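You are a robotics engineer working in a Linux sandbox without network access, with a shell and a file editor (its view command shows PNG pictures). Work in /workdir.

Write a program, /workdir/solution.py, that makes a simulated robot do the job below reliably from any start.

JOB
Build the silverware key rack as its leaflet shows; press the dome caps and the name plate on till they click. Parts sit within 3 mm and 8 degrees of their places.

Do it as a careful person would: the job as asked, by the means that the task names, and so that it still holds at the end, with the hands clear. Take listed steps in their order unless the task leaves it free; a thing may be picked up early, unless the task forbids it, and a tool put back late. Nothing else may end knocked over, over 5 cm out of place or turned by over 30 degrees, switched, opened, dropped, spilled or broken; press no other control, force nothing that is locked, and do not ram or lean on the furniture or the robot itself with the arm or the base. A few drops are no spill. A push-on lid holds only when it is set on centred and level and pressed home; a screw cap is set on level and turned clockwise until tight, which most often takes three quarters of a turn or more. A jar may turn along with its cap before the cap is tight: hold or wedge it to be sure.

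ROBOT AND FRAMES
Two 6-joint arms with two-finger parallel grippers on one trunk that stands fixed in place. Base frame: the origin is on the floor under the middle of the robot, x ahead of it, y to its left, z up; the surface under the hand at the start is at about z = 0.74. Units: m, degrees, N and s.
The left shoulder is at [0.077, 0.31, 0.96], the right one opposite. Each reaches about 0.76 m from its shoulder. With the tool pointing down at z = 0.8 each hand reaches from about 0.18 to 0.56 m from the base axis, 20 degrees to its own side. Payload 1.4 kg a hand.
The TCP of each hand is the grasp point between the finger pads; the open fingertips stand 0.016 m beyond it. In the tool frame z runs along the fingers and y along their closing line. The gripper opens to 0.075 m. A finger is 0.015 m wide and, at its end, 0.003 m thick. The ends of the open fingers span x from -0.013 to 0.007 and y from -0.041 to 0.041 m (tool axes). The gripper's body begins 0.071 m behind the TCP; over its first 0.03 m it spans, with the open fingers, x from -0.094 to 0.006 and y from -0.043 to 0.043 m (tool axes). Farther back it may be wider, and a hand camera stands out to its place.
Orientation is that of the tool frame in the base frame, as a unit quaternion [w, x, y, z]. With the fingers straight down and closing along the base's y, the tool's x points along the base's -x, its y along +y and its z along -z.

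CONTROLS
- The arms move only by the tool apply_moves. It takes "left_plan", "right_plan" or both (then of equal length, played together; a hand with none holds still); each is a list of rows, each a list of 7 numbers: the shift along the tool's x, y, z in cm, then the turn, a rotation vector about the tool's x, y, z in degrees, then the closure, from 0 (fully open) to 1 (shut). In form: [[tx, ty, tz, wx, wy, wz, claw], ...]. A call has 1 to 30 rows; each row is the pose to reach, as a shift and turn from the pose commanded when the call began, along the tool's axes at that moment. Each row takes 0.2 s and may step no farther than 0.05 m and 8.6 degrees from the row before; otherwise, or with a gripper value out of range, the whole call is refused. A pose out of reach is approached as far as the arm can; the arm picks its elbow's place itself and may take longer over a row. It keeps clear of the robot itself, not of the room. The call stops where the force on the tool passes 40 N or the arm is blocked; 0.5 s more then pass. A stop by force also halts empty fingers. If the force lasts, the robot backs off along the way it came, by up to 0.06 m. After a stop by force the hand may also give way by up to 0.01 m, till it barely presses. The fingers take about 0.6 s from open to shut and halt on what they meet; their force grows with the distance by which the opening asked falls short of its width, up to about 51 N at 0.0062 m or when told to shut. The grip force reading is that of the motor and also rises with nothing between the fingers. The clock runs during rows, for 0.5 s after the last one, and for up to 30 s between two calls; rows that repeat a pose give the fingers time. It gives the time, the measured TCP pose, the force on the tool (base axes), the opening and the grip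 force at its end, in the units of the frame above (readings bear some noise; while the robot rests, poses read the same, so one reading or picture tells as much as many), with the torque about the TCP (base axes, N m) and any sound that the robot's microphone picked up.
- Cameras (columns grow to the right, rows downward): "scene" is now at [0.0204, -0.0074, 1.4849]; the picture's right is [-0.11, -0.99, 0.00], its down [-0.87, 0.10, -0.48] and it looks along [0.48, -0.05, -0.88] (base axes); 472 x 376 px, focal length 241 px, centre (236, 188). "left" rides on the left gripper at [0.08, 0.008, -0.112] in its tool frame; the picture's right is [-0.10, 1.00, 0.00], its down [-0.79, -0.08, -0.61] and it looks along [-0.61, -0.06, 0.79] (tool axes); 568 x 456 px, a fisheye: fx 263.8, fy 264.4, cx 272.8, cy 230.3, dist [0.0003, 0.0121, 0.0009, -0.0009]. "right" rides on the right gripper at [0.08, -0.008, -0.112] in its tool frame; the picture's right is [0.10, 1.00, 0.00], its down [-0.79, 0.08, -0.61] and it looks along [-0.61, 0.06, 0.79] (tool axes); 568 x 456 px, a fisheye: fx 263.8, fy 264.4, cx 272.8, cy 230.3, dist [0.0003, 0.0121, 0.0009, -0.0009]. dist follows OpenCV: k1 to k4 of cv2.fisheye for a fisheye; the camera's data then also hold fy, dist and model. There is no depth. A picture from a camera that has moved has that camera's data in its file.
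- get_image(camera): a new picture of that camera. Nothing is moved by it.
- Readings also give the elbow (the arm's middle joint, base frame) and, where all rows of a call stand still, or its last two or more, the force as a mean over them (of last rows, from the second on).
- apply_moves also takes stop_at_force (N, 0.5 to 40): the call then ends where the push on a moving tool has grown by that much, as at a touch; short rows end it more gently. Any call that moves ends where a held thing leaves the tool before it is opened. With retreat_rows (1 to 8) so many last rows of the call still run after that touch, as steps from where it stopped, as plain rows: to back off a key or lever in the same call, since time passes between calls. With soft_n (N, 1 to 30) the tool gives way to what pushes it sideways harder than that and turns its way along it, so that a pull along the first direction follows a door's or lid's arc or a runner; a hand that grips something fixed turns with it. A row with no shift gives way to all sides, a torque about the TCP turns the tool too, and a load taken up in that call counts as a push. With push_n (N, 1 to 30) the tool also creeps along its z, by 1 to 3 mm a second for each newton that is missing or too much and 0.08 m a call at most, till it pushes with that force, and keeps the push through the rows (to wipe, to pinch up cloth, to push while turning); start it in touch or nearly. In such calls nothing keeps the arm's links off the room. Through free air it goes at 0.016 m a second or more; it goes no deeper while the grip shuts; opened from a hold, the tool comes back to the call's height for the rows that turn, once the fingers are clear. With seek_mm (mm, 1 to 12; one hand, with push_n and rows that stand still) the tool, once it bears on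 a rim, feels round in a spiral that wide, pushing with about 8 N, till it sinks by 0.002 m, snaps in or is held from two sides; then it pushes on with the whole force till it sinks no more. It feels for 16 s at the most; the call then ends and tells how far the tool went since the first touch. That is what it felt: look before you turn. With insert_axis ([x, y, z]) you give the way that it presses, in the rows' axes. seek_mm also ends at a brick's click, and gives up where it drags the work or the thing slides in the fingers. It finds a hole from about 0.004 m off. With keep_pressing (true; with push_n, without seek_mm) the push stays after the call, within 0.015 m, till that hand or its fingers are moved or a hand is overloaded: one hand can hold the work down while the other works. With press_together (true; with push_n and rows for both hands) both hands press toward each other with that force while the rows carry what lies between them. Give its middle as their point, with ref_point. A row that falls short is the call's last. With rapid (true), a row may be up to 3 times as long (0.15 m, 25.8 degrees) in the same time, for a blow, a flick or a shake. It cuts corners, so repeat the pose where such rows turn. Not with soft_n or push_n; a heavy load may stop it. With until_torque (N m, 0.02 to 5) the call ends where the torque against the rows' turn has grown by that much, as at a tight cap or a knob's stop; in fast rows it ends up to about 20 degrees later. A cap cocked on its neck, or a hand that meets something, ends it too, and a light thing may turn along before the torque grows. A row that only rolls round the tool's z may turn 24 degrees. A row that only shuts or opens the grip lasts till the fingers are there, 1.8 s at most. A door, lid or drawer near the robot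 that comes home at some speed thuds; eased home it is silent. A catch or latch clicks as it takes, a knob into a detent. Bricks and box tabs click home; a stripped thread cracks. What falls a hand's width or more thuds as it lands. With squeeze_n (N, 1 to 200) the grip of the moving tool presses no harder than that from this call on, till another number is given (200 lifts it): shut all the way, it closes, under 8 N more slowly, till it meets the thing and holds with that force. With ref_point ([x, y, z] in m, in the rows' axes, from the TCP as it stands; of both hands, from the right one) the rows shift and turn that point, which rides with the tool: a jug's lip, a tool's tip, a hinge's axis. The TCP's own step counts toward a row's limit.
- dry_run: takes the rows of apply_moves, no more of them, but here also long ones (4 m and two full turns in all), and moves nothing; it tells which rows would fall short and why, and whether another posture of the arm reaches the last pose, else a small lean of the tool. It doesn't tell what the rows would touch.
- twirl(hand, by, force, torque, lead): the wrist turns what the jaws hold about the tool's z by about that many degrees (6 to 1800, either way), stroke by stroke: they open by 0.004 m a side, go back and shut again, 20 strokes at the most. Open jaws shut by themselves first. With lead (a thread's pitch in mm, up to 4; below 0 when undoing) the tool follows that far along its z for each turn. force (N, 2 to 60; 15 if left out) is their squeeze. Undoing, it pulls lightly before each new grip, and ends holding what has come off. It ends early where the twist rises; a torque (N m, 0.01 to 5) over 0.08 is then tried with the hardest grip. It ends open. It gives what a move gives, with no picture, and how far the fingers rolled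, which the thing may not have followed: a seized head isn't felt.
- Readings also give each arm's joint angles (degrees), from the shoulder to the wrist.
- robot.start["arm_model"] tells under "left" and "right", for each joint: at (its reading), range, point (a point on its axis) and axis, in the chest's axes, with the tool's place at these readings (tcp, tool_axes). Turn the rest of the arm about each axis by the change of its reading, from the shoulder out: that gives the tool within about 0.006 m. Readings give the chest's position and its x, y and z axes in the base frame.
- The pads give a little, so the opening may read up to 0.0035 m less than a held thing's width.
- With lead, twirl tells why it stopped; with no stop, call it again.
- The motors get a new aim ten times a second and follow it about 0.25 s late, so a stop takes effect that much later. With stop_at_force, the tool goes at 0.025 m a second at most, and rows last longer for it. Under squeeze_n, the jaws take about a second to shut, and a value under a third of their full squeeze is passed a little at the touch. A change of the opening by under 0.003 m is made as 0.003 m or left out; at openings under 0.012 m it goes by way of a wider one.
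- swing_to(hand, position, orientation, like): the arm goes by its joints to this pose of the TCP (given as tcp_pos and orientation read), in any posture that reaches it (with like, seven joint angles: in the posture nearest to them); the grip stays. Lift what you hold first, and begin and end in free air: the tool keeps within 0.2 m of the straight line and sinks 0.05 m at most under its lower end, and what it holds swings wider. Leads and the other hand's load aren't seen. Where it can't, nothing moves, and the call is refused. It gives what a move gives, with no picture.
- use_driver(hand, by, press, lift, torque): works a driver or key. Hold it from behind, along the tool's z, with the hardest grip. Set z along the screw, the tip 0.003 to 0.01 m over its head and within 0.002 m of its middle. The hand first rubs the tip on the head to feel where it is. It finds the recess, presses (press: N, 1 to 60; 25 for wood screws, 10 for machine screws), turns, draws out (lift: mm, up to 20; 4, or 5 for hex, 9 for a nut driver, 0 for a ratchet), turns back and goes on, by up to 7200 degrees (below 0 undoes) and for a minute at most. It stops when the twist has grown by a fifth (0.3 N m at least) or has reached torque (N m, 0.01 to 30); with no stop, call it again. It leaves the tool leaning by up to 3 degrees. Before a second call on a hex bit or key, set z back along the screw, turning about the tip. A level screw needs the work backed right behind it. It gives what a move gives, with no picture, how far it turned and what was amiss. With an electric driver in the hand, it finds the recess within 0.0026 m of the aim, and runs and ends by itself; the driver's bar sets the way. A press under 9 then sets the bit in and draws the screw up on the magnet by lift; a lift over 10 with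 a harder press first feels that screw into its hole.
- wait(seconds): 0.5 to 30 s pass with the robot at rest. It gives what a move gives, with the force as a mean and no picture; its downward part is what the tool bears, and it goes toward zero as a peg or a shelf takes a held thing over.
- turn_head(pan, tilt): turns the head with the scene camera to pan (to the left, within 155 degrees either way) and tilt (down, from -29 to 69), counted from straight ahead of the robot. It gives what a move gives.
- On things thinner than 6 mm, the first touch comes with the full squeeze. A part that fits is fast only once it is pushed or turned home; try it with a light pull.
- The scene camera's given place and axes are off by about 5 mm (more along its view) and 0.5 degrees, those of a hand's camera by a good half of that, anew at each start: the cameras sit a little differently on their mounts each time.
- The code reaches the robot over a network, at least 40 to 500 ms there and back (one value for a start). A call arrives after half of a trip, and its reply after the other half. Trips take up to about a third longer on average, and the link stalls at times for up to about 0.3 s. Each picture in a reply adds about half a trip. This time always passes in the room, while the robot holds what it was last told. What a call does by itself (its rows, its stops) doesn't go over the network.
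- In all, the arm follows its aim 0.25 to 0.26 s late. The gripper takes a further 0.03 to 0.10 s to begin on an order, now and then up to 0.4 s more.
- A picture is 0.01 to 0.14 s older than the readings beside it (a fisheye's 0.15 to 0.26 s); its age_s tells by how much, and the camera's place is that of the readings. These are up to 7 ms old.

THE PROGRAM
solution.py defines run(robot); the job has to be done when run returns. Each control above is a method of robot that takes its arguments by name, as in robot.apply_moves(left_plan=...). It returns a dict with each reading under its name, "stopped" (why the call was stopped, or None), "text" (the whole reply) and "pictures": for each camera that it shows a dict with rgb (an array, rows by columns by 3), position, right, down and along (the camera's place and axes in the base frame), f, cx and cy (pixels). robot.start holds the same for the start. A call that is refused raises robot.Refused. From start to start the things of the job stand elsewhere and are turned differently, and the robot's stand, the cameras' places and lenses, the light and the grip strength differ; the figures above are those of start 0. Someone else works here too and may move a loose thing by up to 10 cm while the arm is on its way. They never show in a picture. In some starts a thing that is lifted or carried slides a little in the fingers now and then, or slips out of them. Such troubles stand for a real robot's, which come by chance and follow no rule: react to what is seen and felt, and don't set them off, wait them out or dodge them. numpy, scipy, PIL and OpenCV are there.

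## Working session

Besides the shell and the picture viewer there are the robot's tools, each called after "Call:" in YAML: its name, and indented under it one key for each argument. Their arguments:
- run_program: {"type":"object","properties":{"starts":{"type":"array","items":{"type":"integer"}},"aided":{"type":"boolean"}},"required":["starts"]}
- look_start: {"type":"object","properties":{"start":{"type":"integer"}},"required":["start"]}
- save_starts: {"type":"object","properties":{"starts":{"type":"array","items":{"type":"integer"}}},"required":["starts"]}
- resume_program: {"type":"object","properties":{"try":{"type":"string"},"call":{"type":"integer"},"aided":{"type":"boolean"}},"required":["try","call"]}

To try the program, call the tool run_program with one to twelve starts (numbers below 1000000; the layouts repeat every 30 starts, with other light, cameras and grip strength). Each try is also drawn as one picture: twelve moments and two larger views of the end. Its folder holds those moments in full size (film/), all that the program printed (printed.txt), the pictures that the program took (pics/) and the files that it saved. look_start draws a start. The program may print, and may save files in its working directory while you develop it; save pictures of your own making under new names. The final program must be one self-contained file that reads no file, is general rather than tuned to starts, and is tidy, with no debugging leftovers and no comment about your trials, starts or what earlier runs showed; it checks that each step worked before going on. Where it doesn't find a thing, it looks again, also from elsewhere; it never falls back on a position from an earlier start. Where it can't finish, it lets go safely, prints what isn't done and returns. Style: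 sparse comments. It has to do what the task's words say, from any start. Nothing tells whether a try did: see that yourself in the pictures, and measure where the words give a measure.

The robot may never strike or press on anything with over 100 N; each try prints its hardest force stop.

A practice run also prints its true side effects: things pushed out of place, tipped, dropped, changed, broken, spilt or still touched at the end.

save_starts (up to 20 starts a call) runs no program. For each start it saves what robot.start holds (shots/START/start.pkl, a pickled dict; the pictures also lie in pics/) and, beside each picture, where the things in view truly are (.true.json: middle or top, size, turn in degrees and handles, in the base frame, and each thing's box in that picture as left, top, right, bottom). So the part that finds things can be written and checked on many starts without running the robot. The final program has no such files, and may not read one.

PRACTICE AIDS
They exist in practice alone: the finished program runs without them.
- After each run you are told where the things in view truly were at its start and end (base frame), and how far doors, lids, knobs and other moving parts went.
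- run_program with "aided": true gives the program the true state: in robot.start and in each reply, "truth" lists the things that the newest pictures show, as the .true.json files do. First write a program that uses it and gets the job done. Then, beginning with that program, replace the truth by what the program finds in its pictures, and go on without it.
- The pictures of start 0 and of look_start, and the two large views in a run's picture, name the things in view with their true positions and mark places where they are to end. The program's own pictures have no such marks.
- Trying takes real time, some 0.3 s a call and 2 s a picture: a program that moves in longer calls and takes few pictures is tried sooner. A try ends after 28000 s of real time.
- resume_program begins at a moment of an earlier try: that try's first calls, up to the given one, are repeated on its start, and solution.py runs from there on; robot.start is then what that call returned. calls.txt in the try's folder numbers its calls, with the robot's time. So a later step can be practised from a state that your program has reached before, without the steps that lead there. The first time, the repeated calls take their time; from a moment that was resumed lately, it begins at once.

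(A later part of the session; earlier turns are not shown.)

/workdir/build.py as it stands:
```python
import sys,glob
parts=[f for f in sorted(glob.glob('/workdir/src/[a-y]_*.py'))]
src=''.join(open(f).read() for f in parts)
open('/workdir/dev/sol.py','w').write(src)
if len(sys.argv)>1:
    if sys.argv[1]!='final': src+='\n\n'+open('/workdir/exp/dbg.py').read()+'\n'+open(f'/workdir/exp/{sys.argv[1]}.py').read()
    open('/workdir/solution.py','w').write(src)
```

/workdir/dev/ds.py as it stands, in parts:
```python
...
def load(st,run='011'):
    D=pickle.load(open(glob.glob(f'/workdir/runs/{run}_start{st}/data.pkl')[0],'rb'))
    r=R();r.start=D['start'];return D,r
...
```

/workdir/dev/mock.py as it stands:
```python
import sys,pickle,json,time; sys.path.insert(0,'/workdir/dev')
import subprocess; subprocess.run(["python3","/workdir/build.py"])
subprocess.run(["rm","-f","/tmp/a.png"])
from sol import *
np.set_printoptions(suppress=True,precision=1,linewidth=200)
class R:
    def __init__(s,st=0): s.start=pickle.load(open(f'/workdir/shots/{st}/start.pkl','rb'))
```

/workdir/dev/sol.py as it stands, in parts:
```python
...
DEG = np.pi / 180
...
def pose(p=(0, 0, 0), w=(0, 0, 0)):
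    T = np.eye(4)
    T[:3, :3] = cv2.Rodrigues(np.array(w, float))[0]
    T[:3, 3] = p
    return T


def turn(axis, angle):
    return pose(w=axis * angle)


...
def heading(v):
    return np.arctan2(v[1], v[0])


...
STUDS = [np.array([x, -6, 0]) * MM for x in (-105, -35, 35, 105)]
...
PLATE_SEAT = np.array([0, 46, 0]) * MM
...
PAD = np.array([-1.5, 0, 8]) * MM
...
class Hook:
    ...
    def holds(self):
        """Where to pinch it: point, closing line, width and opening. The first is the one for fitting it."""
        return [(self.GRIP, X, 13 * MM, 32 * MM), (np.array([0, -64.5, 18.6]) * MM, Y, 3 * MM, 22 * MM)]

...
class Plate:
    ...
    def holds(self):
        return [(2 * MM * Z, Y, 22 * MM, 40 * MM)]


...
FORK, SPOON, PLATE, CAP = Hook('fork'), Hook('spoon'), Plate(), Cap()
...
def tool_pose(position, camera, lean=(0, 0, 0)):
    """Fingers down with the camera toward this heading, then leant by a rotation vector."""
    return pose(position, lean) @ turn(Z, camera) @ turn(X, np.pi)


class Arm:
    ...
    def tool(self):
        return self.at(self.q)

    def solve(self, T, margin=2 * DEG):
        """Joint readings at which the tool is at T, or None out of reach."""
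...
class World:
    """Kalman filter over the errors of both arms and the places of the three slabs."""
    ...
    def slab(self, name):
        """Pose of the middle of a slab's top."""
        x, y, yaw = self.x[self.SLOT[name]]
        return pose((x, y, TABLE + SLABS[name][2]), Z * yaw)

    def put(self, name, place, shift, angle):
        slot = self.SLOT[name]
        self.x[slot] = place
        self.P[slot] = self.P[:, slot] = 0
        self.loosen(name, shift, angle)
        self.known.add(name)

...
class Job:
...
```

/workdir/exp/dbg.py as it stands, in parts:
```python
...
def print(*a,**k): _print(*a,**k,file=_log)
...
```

```bash
cd /workdir; awk '/=== MOUNT cap/{f=1} f' runs/025_start1/log.txt | cut -c1-260 | head -90; cat exp/e7.py; cat dev/vw.py dev/ds.py
```

```text
=== MOUNT cap [105.   -6.    2.3]
STATE st5 clock 700.2
[v100 t708] [v101 t712] p36/36   detect [('cap', [472.0, -357.0, 757.0], 0, 0.81), ('cap', [523.0, -398.0, 758.0], 0, 0.71), ('cap', [565.0, -409.0, 757.0], 0, 0.59)]
> pick right
[v102 t718] settle [-0.7  0.4 -2.3] [v103 t722] settle [-0.4 -0.2  1.8] [v104 t733] o16.7   held pad [-1.  -0.2 14.4] up [ 0.1 -0. ] m 0.50
> thread right
[v105 t738] p129/136 o16.7   held pad [-1.2  0.2 16. ] up [ 0.1 -0. ] m 0.39 on plank [107.9  -5.8  19.1] [ -0.4  -0.  -74.3]
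settle [-0.5  0.4 -1.5] [v106 t743] p123/132 o16.7   held pad [-2.  -0.1 15.8] up [ 0.1 -0. ] m 0.45 on plank [105.4  -6.6   9.6] [ -0.2   0.2 -75.2]
[v107 t747] p124/131 o16.7   held pad [-2.2  0.5 17.2] up [0.2 0. ] m 0.34 on plank [106.4  -9.2   9. ] [  0.2  -0.7 -75. ]
[v108 t751] p116/125 o16.7   held pad [-2.8  0.1 17.9] up [ 0.2 -0. ] m 0.38 on plank [105.6  -8.4  -1.5] [ -0.   -0.1 -75.2]
[v109 t756] p115/124 o16.7   held pad [-3.3  0.1 18.9] up [ 0.2 -0. ] m 0.37 on plank [105.8  -8.9  -2.4] [ -0.3  -0.5 -75.2]
> push right
  TEXT heard: snap
  = True
> let_go right
> sits right
[v110 t782] p103/112 [v111 t786] p84/99   = True
  TRUE dome cap [0.294, 0.126, 0.76] -81.0 0 [0.753, 0.767] rel [104.5  -6.5  10. ] -168

=== MOUNT cap [35.  -6.   2.3]
STATE st6 clock 785.9
[v112 t793] [v113 t797] p97/98   detect [('cap', [467.0, -232.0, 757.0], 0, 0.74)]
> pick right
[v114 t802] p26/31 settle [-2.   0.8  1.1] [v115 t807] p10/12 settle [ 0.2 -0.1  1.3] [v116 t818] p21/27 o16.7   held pad [-0.7 -0.3 12.2] up [0.2 0.1] m 0.41
> set_down right
[v117 t822] p60/64 o16.7 settle [ 0.1 -0.4 -0.5] > let_go right
[v118 t834] p10/11 [v119 t837] p61/61   detect [('cap', [327.0, -300.0, 749.0], 0, 0.74)]
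> pick right
[v120 t843] p58/62 settle [-1.2  0.1  0. ] [v121 t847] p42/44 settle [ 0.1 -0.4  0.4] [v122 t855] p57/63 o16.4   held pad [-0.6 -0.4 13.6] up [-0.  -0.2] m 0.40
> thread right
[v123 t866] p141/178 o16.4   held pad [-1.1 -0.2 14.5] up [ 0.  -0.2] m 0.47 on plank [31.9 -8.6 17.9] [ 0.6  0.  89. ]
settle [1.2 0.8 0.2] [v124 t870] p154/178 o16.4   held pad [-1.6 -0.2 15.2] up [ 0.  -0.2] m 0.41 on plank [35.7 -6.4 11.3] [-0.  -0.2 90.3]
[v125 t874] p145/176 o16.4   held pad [-1.2  0.1 14.1] up [ 0.  -0.2] m 0.47 on plank [35.1 -5.2  4.5] [ 0.1 -0.  90. ]
[v126 t879] p147/176 o16.4   held pad [-1.  -0.1 13.7] up [ 0.  -0.2] m 0.37 on plank [35.2 -4.4  0.9] [ 0.2 -0.2 90. ]
> push right
  TEXT heard: snap
  = True
> let_go right
> sits right
[v127 t899] p140/150 [v128 t903] p97/108   = True
  TRUE dome cap [0.29, 0.057, 0.76] 5.0 0 [0.753, 0.767] rel [35.4 -6.2 10. ] -82
  TRUE dome cap [0.295, 0.127, 0.76] -81.0 0 [0.753, 0.767] rel [105.5  -7.5  10. ] -168

=== MOUNT cap [-35.   -6.    2.3]
STATE st7 clock 902.9
[v129 t911] [v130 t916]   detect [('cap', [522.0, -399.0, 757.0], 0, 0.81), ('cap', [565.0, -410.0, 757.0], 0, 0.61)]
> pick right
[v131 t921] settle [ 2.1 -0.   1.5] [v132 t925] settle [ 0.1  0.5 -0.2] [v133 t940] o16.4   held pad [-0.4 -0.  11.7] up [ 0.1 -0. ] m 0.35
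> thread right
[v134 t946] p107/117 o16.4   held pad [-0.5 -0.1 12.4] up [ 0.1 -0. ] m 0.21 on plank [-35.5  -2.4  16.4] [ 0.7  0.4 29.7]
settle [-0.5 -0.6 -1.4] [v135 t955] p106/116 o16.4   held pad [-1.   0.2 13.4] up [ 0.2 -0. ] m 0.39 on plank [-35.5  -5.9   9.1] [ 0.   0.5 30.2]
[v136 t959] p104/113 o16.4   held pad [-1.8  0.2 14.4] up [ 0.2 -0. ] m 0.36 on plank [-36.1  -6.7   4.4] [-0.1  0.1 29.9]
[v137 t963] p104/113 o16.4   held pad [-1.9  0.5 14. ] up [ 0.2 -0. ] m 0.44 on plank [-35.7  -6.6   2.9] [-0.   0.2 29.9]
> push right
  = False
> let_go right
> sits right
[v138 t994] p166/173 [v139 t997] p125/136   = True
> press right
[v140 t1002] p133/139 settle [-0.  -1.1 -1. ] > push right
  TEXT heard: snap
  = True
  = True
  TRUE dome cap [0.291, 0.057, 0.76] 5.0 0 [0.753, 0.767] rel [35.4 -6.2 10. ] -82
  TRUE dome cap [0.295, 0.127, 0.76] -81.0 0 [0.753, 0.767] rel [105.5  -6.5  10. ] -168
  TRUE dome cap [0.287, -0.013, 0.76] -102.0 0 [0.753, 0.767] rel [-34.7  -5.8  10. ] 171

=== MOUNT cap [-105.    -6.     2.3]
STATE st8 clock 1020.1
[v141 t1024] [v142 t1028]   detect [('cap', [565.0, -410.0, 757.0], 0, 0.62)]
> pick right
[v143 t1035] settle [-2.4  0.1 -1.3] [v144 t1039] settle [ 0.8 -0.7  0.9] [v145 t1050] o16.7   held pad [ 0.9 -1.9 11.5] up [-0.  -0.1] m 0.55
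> set_down right
[v146 t1057] p63/67 o16.4 settle [-0.  -0.6 -0.8] > let_go right
[v147 t1068] p13/13 [v148 t1072] p61/61   detect [('cap', [328.0, -300.0, 749.0], 0, 0.76)]
> pick right
[v149 t1077] p58/62 settle [-1.3  0.3  0.1] [v150 t1082] p45/47 settle [0.6 0.4 0.3] [v151 t1089] p61/66 o16.4   held pad [-0.2 -0.1 12.3] up [ 0.1 -0.1] m 0.42
> thread right
[v152 t1094] p95/98 o16.1   held pad [-0.1  0.2 13.5] up [ 0.1 -0.1] m 0.24 on plank [-103.9   -3.1   16.5] [  0.    0.7 -30.6]
settle [-0.3  1.  -1.9] [v153 t1098] p92/95 o16.1   held pad [-1.1 -0.6 14. ] up [ 0.1 -0.1] m 0.37 on plank [-103.4   -6.     9.5] [  0.1   0.  -30.1]
[v154 t1102] p90/92 o16.1   held pad [-1.3 -0.5 14.4] up [ 0.1 -0.1] m 0.37 on plank [-103.9   -6.5    3.3] [  0.1   0.1 -29.9]
[v155 t1107] p90/92 o16.1   held pad [-1.5 -0.5 14.7] up [ 0.1 -0.1] m 0.37 on plank [-104.1   -6.     2.7] [  0.1  -0.1 -30.1]
> push right
  = False
> let_go right
> sits right
[v156 t1134] p189/196 [v157 t1137] p109/122   = True
> press right
[v158 t1142] p114/116 settle [-0.7 -0.8  1.9] > push right
  TEXT heard: snap
def run(robot):
    j=Job(Rob(robot));j.left.park();j.right.park()
    for arm,p,cam,lean in ((j.right,(.29,.12,.83),-2.1,16),(j.right,(.29,-.08,.83),3.,0),(j.left,(.35,-.08,.85),2.9,14),(j.left,(.33,.3,.83),2.,0)):
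        p=np.array(p);out=heading(p-arm.chain.points[0])
        T=tool_pose(p,cam,lean*DEG*np.array([np.sin(out),-np.cos(out),0]));arm.travel(nudge(T,.02*Z))
        F=np.abs(arm.FRICTION);goal=arm.joints(T);up=arm.joints(nudge(T,.012*Z));sg=np.sign(goal-up+1e-9)
        _print('q',goal/DEG,'dq',(goal-up)/DEG)
        lead=sg*F*.8;o=[]
        for k in range(4):
            Tk=nudge(T,np.array([[0,0,0],[0,0,0],[1,-1,0],[-1,.5,0]][k])*MM);goal=arm.joints(Tk);up=arm.joints(nudge(Tk,.012*Z))
            back=up-sg*(np.abs(lead)+.4*DEG)
            arm.play([back,back,(back+up+lead)/2,up+lead,(up+goal)/2+lead,goal+lead,goal+lead]);e=gap(arm.tool,Tk)[:3]*1e3
            lead+=goal-arm.q
            T2=nudge(Tk,-.008*Z);g2=arm.joints(T2);rev=(np.sign(g2-goal)==sg)
            arm.play([(goal+g2)/2+lead,g2+lead,g2+lead]);o.append(f'{e} {gap(arm.tool,T2)[:3]*1e3}')
        _print(' lead',(lead/DEG).round(2).tolist(),*o,sep=' | ')
from ds import *
# vw.py RUN n[:x0,y0,x1,y1] ... overlay from the saved pkl (raw pixel coords)
run=sys.argv[1];A=sys.argv[2:];cols=1 if len(A)==1 else 2 if len(A)<=4 else 3;W=1500//cols if cols>1 else 1100;box=[0,0,568,320];ims=[]
for a in A:
    n,*b=a.split(':');run,n=n.split('/') if '/' in n else (run,n);box=list(map(int,b[0].split(','))) if b else box
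    w,v=getview(run,int(n));s=W/(box[2]-box[0])
    im=np.clip(cv2.resize(cv2.imdecode(v.d['pic']['rgb'],1)[box[1]:box[3],box[0]:box[2]],None,fx=s,fy=s,interpolation=cv2.INTER_CUBIC)*1.25,0,255).astype(np.uint8)
    def dots(P,c):
        for p in (v.project(P)+.5-box[:2])*s-.5:
            if np.abs(p).max()<4000: cv2.circle(im,(int(round(p[0])),int(round(p[1]))),1,c,-1)
    for k,T in v.slabs.items():
        e=apply(inv(T),v.eye);dots(apply(T,slab_edges(k,e)[0]),(255,0,255))
        if k=='plank': dots(apply(T,pin_edges(PINS,e)[0]),(0,255,255))
    f=glob.glob(f'/workdir/runs/{run}*/m{int(n):03d}.pkl')
    for P,c in pickle.load(open(f[0],'rb')) if f else []: dots(P,c)
    cv2.putText(im,n,(3,16),0,.6,(255,255,0),2);ims.append(im[:,:W])
H=max(i.shape[0] for i in ims);ims=[np.pad(i,((0,H-i.shape[0]),(0,W-i.shape[1]),(0,0))) for i in ims]
sheet(ims,cols)
from mock import *
import glob
def load(st,run='011'):
    D=pickle.load(open(glob.glob(f'/workdir/runs/{run}_start{st}/data.pkl')[0],'rb'))
    r=R();r.start=D['start'];return D,r
STS=[34,36,38,41,48,49,52,53,57,59]
def crop(v,uv,size=300,half=None,extra=None,gain=1.3):
    c=(uv.min(0)+uv.max(0))/2;h=half or (uv.max(0)-uv.min(0)).max()/2+6;s=size/2/h
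    M=np.array([[s,0,size/2-s*c[0]],[0,s,size/2-s*c[1]]])
    im=np.clip(cv2.warpAffine(v.rgb*gain,M,(size,size),flags=cv2.INTER_CUBIC),0,255).astype(np.uint8)
    for p in uv@M[:,:2].T+M[:,2]: cv2.circle(im,(int(round(p[0])),int(round(p[1]))),1,(0,80,255),-1)
    if extra: cv2.putText(im,extra,(2,12),0,0.4,(255,255,0))
    return im
def sheet(ims,cols,out='/tmp/a.png'):
    ims=list(ims)
    while len(ims)%cols: ims.append(ims[0]*0)
    cv2.imwrite(out,np.vstack([np.hstack(ims[i:i+cols]) for i in range(0,len(ims),cols)])[...,::-1])
def replay(st,run='011',true_plank=True):
    D,r=load(st,run);w=World(r);f=find_slabs(View(D['scene']['pictures']['scene']))
    t=[x for x in D['scene']['truth'] if 'plank' in x['name']][0]
    if true_plank and abs(wrap(f['plank'][2]-t['yaw']*DEG))>1: f['plank'][2]+=np.pi
    for n in f: w.put(n,f[n],10*MM,2*DEG)
    for d in D['views']:
        a=w.arms[d['side']=='right'];a.note(d['reply']);r.get_image=lambda camera:{'pictures':{camera:d['pic']}}
        v=a.picture();v.found=w.register(a,v);v.d=d;v.arm=a;v.slabs={n:w.slab(n) for n in w.known}
        yield w,v
def overlay(v,extra=()):
    im=np.clip(v.rgb*1.2,0,255).astype(np.uint8)
    for n,T in v.slabs.items():
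        P=apply(T,slab_edges(n,apply(inv(T),v.eye))[0]);P=P[v.sees(P)]
        for p in v.project(P): cv2.circle(im,(int(round(p[0])),int(round(p[1]))),0,(255,0,255),-1)
    for P in extra:
        for p in v.project(P): cv2.circle(im,(int(round(p[0])),int(round(p[1]))),0,(0,0,255),-1)
    return im[:320]
def true_things(v,key,slab):
    tr=v.d['truth'];b=[x for x in tr if x['name'].endswith(slab)]
    if not b or slab not in v.slabs: return []
    b=b[0];T=pose((*b['centre'][:2],v.slabs[slab][2,3]),Z*b['yaw']*DEG)
    if T[:3,0]@v.slabs[slab][:3,0]<0: T=T@turn(Z,np.pi)
    C=v.slabs[slab]@inv(T)
    return [dict(x,p=apply(C,x['centre']),yw=x['yaw']*DEG+heading(C[:3,0])) for x in tr if key in x['name'] and 'board' not in x['name']]
SH={s.name:s for s in (FORK,SPOON,PLATE,CAP)}
def getview(run,n):
    d=pickle.load(open(glob.glob(f'/workdir/runs/{run}*/v{n:03d}.pkl')[0],'rb'))
    v=View(dict(d['pic'],rgb=cv2.imdecode(d['pic']['rgb'],1)));v.T=d['T'];v.free=np.unpackbits(d['free']).reshape(v.free.shape).astype(np.float32);v.d=d
    w=World(R(0));w.x[:]=d['x'];w.P=d['P'];w.known=d['known'];w.pins=d['pins'];v.slabs={n:w.slab(n) for n in w.known}
    v.arm=a=w.arms[d['side']=='right'];a.q=d['q'];a.seen_at=a.q.copy();a.mount=d['mount'];a.opening=d['opening'];a.held=d['held'] and Part(SH[d['held'][0]],d['held'][1])
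    return w,v
def outline(p,v): return v.project(apply(p.T,p.shape.edges(apply(inv(p.T),v.eye))[0]))
```

```bash
cd /workdir/dev; cat mock.py; cat > t1.py <<'E'
from ds import *
import json,time
w=World(R(0));w.put('plank',Job.BENCH,1e-3,1e-3);P=w.slab('plank')
for a in w.arms:
    c=a.chain;print(a.side,(c.points*1e3).round(),c.axes.round(2),(c.limits/DEG).round(),(c.zero/DEG).round(),c.tool.round(3),sep='\n') if a.side=='left' else 0
    for shape,seats in ((FORK,STUDS),(PLATE,[PLATE_SEAT])):
      for s in seats:
        o=[]
        for pitch in (0,10,18,26,34):
            point,line,_,_=shape.holds()[0]
            for side in ((1,) if shape is FORK else (1,-1)):
                grip=tool_pose(point+shape.LIFT*Z,heading(side*line)+np.pi/2)@turn(Y,-pitch*DEG)@pose(-PAD)
                q=a.solve(P@pose(s+.02*Z)@grip);o.append(None if q is None else int(q[2]/DEG))
        print(a.side,shape.name,s[0],o)
    for s in STUDS:
        o=[]
        for pitch in (0,8,16,24):
            qs=[a.solve(P@pose(s+.02*Z)@tool_pose(.011*Z,h*DEG)@turn(Y,-pitch*DEG)@pose(-PAD)) for h in range(0,360,15)]
            o.append(max([int(q[2]/DEG) for q in qs if q is not None] or [0]))
        print(a.side,'cap',s[0],o)
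t=time.time()
for i in range(100): a.solve(tool_pose((.3,-.3,.8),3.))
print((time.time()-t)*10,'ms');t=time.time()
for i in range(100): a.solve(tool_pose((.7,-.3,.8),3.))
print((time.time()-t)*10,'ms')
R_={}
for f in glob.glob('/workdir/shots/*/pics/*scene.true.json')+glob.glob('/workdir/shots/*/*scene.true.json'):
    d=json.load(open(f));d=d['things'] if isinstance(d,dict) and 'things' in d else d
    for t in d: R_.setdefault(t['name'],[]).append(t['centre'])
for k,v in R_.items(): print(k,len(v),np.min(v,0),np.max(v,0))
E
python3 t1.py
```

```text
import sys,pickle,json,time; sys.path.insert(0,'/workdir/dev')
import subprocess; subprocess.run(["python3","/workdir/build.py"])
subprocess.run(["rm","-f","/tmp/a.png"])
from sol import *
np.set_printoptions(suppress=True,precision=1,linewidth=200)
class R:
    def __init__(s,st=0): s.start=pickle.load(open(f'/workdir/shots/{st}/start.pkl','rb'))
left
[[  60.  300.  919.]
 [  77.  310.  960.]
 [ 100.  323. 1223.]
 [ 317.  449. 1256.]
 [ 351.  469. 1182.]
 [ 317.  449. 1146.]]
[[ 0.   0.  -1. ]
 [-0.5  0.9  0. ]
 [-0.5  0.9  0. ]
 [-0.5  0.9  0. ]
 [ 0.9  0.5  0. ]
 [ 0.  -0.   1. ]]
[[-148.  173.]
 [ -88.  118.]
 [  24.  158.]
 [ -88.   88.]
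 [   2.  178.]
 [-118.  118.]]
[-30.   6.  90.  84.  91. -29.]
[[-1.  -0.  -0.   0.3]
 [-0.   1.   0.   0.5]
 [ 0.   0.  -1.   1. ]
 [ 0.   0.   0.   1. ]]
left fork -0.105 [46, 62, 72, 81, 88]
left fork -0.035 [74, 86, 94, 101, 108]
left fork 0.035 [91, 102, 110, 117, 124]
left fork 0.105 [103, 114, 122, 130, 137]
left plate 0.0 [None, 106, None, 117, None, 125, None, 132, None, 140]
left cap -0.105 [86, 79, 89, 101]
left cap -0.035 [104, 100, 108, 118]
left cap 0.035 [121, 116, 123, 132]
left cap 0.105 [131, 128, 135, 143]
right fork -0.105 [97, 107, 115, 123, 130]
right fork -0.035 [82, 93, 101, 109, 115]
right fork 0.035 [60, 74, 82, 90, 97]
right fork 0.105 [None, 41, 55, 65, 74]
right plate 0.0 [95, None, 107, None, 116, None, 124, None, 132, None]
right cap -0.105 [127, 122, 128, 137]
right cap -0.035 [111, 107, 115, 124]
right cap 0.035 [94, 89, 98, 109]
right cap 0.105 [72, 64, 76, 89]
0.804290771484375 ms
3.7973833084106445 ms
key rack plank 30 [ 0.5 -0.1  0.7] [0.6 0.1 0.7]
spoon hook 60 [0.5 0.1 0.8] [0.6 0.4 0.8]
fork hook 60 [0.4 0.2 0.8] [0.7 0.6 0.8]
dome cap 120 [ 0.4 -0.5  0.7] [ 0.6 -0.   0.8]
name plate 30 [ 0.5 -0.4  0.8] [ 0.6 -0.1  0.8]
trim board 30 [ 0.5 -0.4  0.8] [ 0.6 -0.1  0.8]
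hook board 30 [0.5 0.2 0.7] [0.6 0.5 0.7]
```

```bash
cd /workdir/dev; cat > t1.py <<'E'
from ds import *
w=World(R(0));w.put('plank',Job.BENCH,1e-3,1e-3);P=w.slab('plank')
a=w.arms[1];s=STUDS[3]
for pitch in (0,8):
  for h in range(0,360,30):
    T=P@pose(s+.02*Z)@tool_pose(.011*Z,h*DEG)@turn(Y,-pitch*DEG)@pose(-PAD)
    q=a.solve(T);print(pitch,h,None if q is None else q/DEG)
E
python3 t1.py
```

```text
0 0 None
0 30 None
0 60 [56.5 57.6 62.8 59.6 90.  86.5]
0 90 [57.2 64.1 50.2 65.7 90.  57.2]
0 120 [59.  70.5 37.5 72.  90.  29. ]
0 150 [61.4 74.2 30.2 75.6 90.   1.4]
0 180 [ 63.7  71.1  36.3  72.6  90.  -26.3]
0 210 [ 65.6  64.7  48.9  66.3  90.  -54.4]
0 240 [ 66.5  58.2  61.6  60.2  90.  -83.5]
0 270 [  66.1   52.6   72.3   55.1   90.  -113.9]
0 300 None
0 330 None
8 0 None
8 30 None
8 60 [59.4 57.  63.  59.9 98.  89.4]
8 90 [59.7 58.  61.  56.9 96.9 59.4]
8 120 [60.4 58.9 59.5 54.8 94.  30.2]
8 150 [61.4 59.2 58.8 54.  90.2  1.4]
8 180 [ 62.5  58.9  59.3  54.6  86.3 -27.3]
8 210 [ 63.2  58.1  60.8  56.6  83.3 -56.5]
8 240 [ 63.6  57.1  62.8  59.6  82.  -86.4]
8 270 None
8 300 None
8 330 None
```

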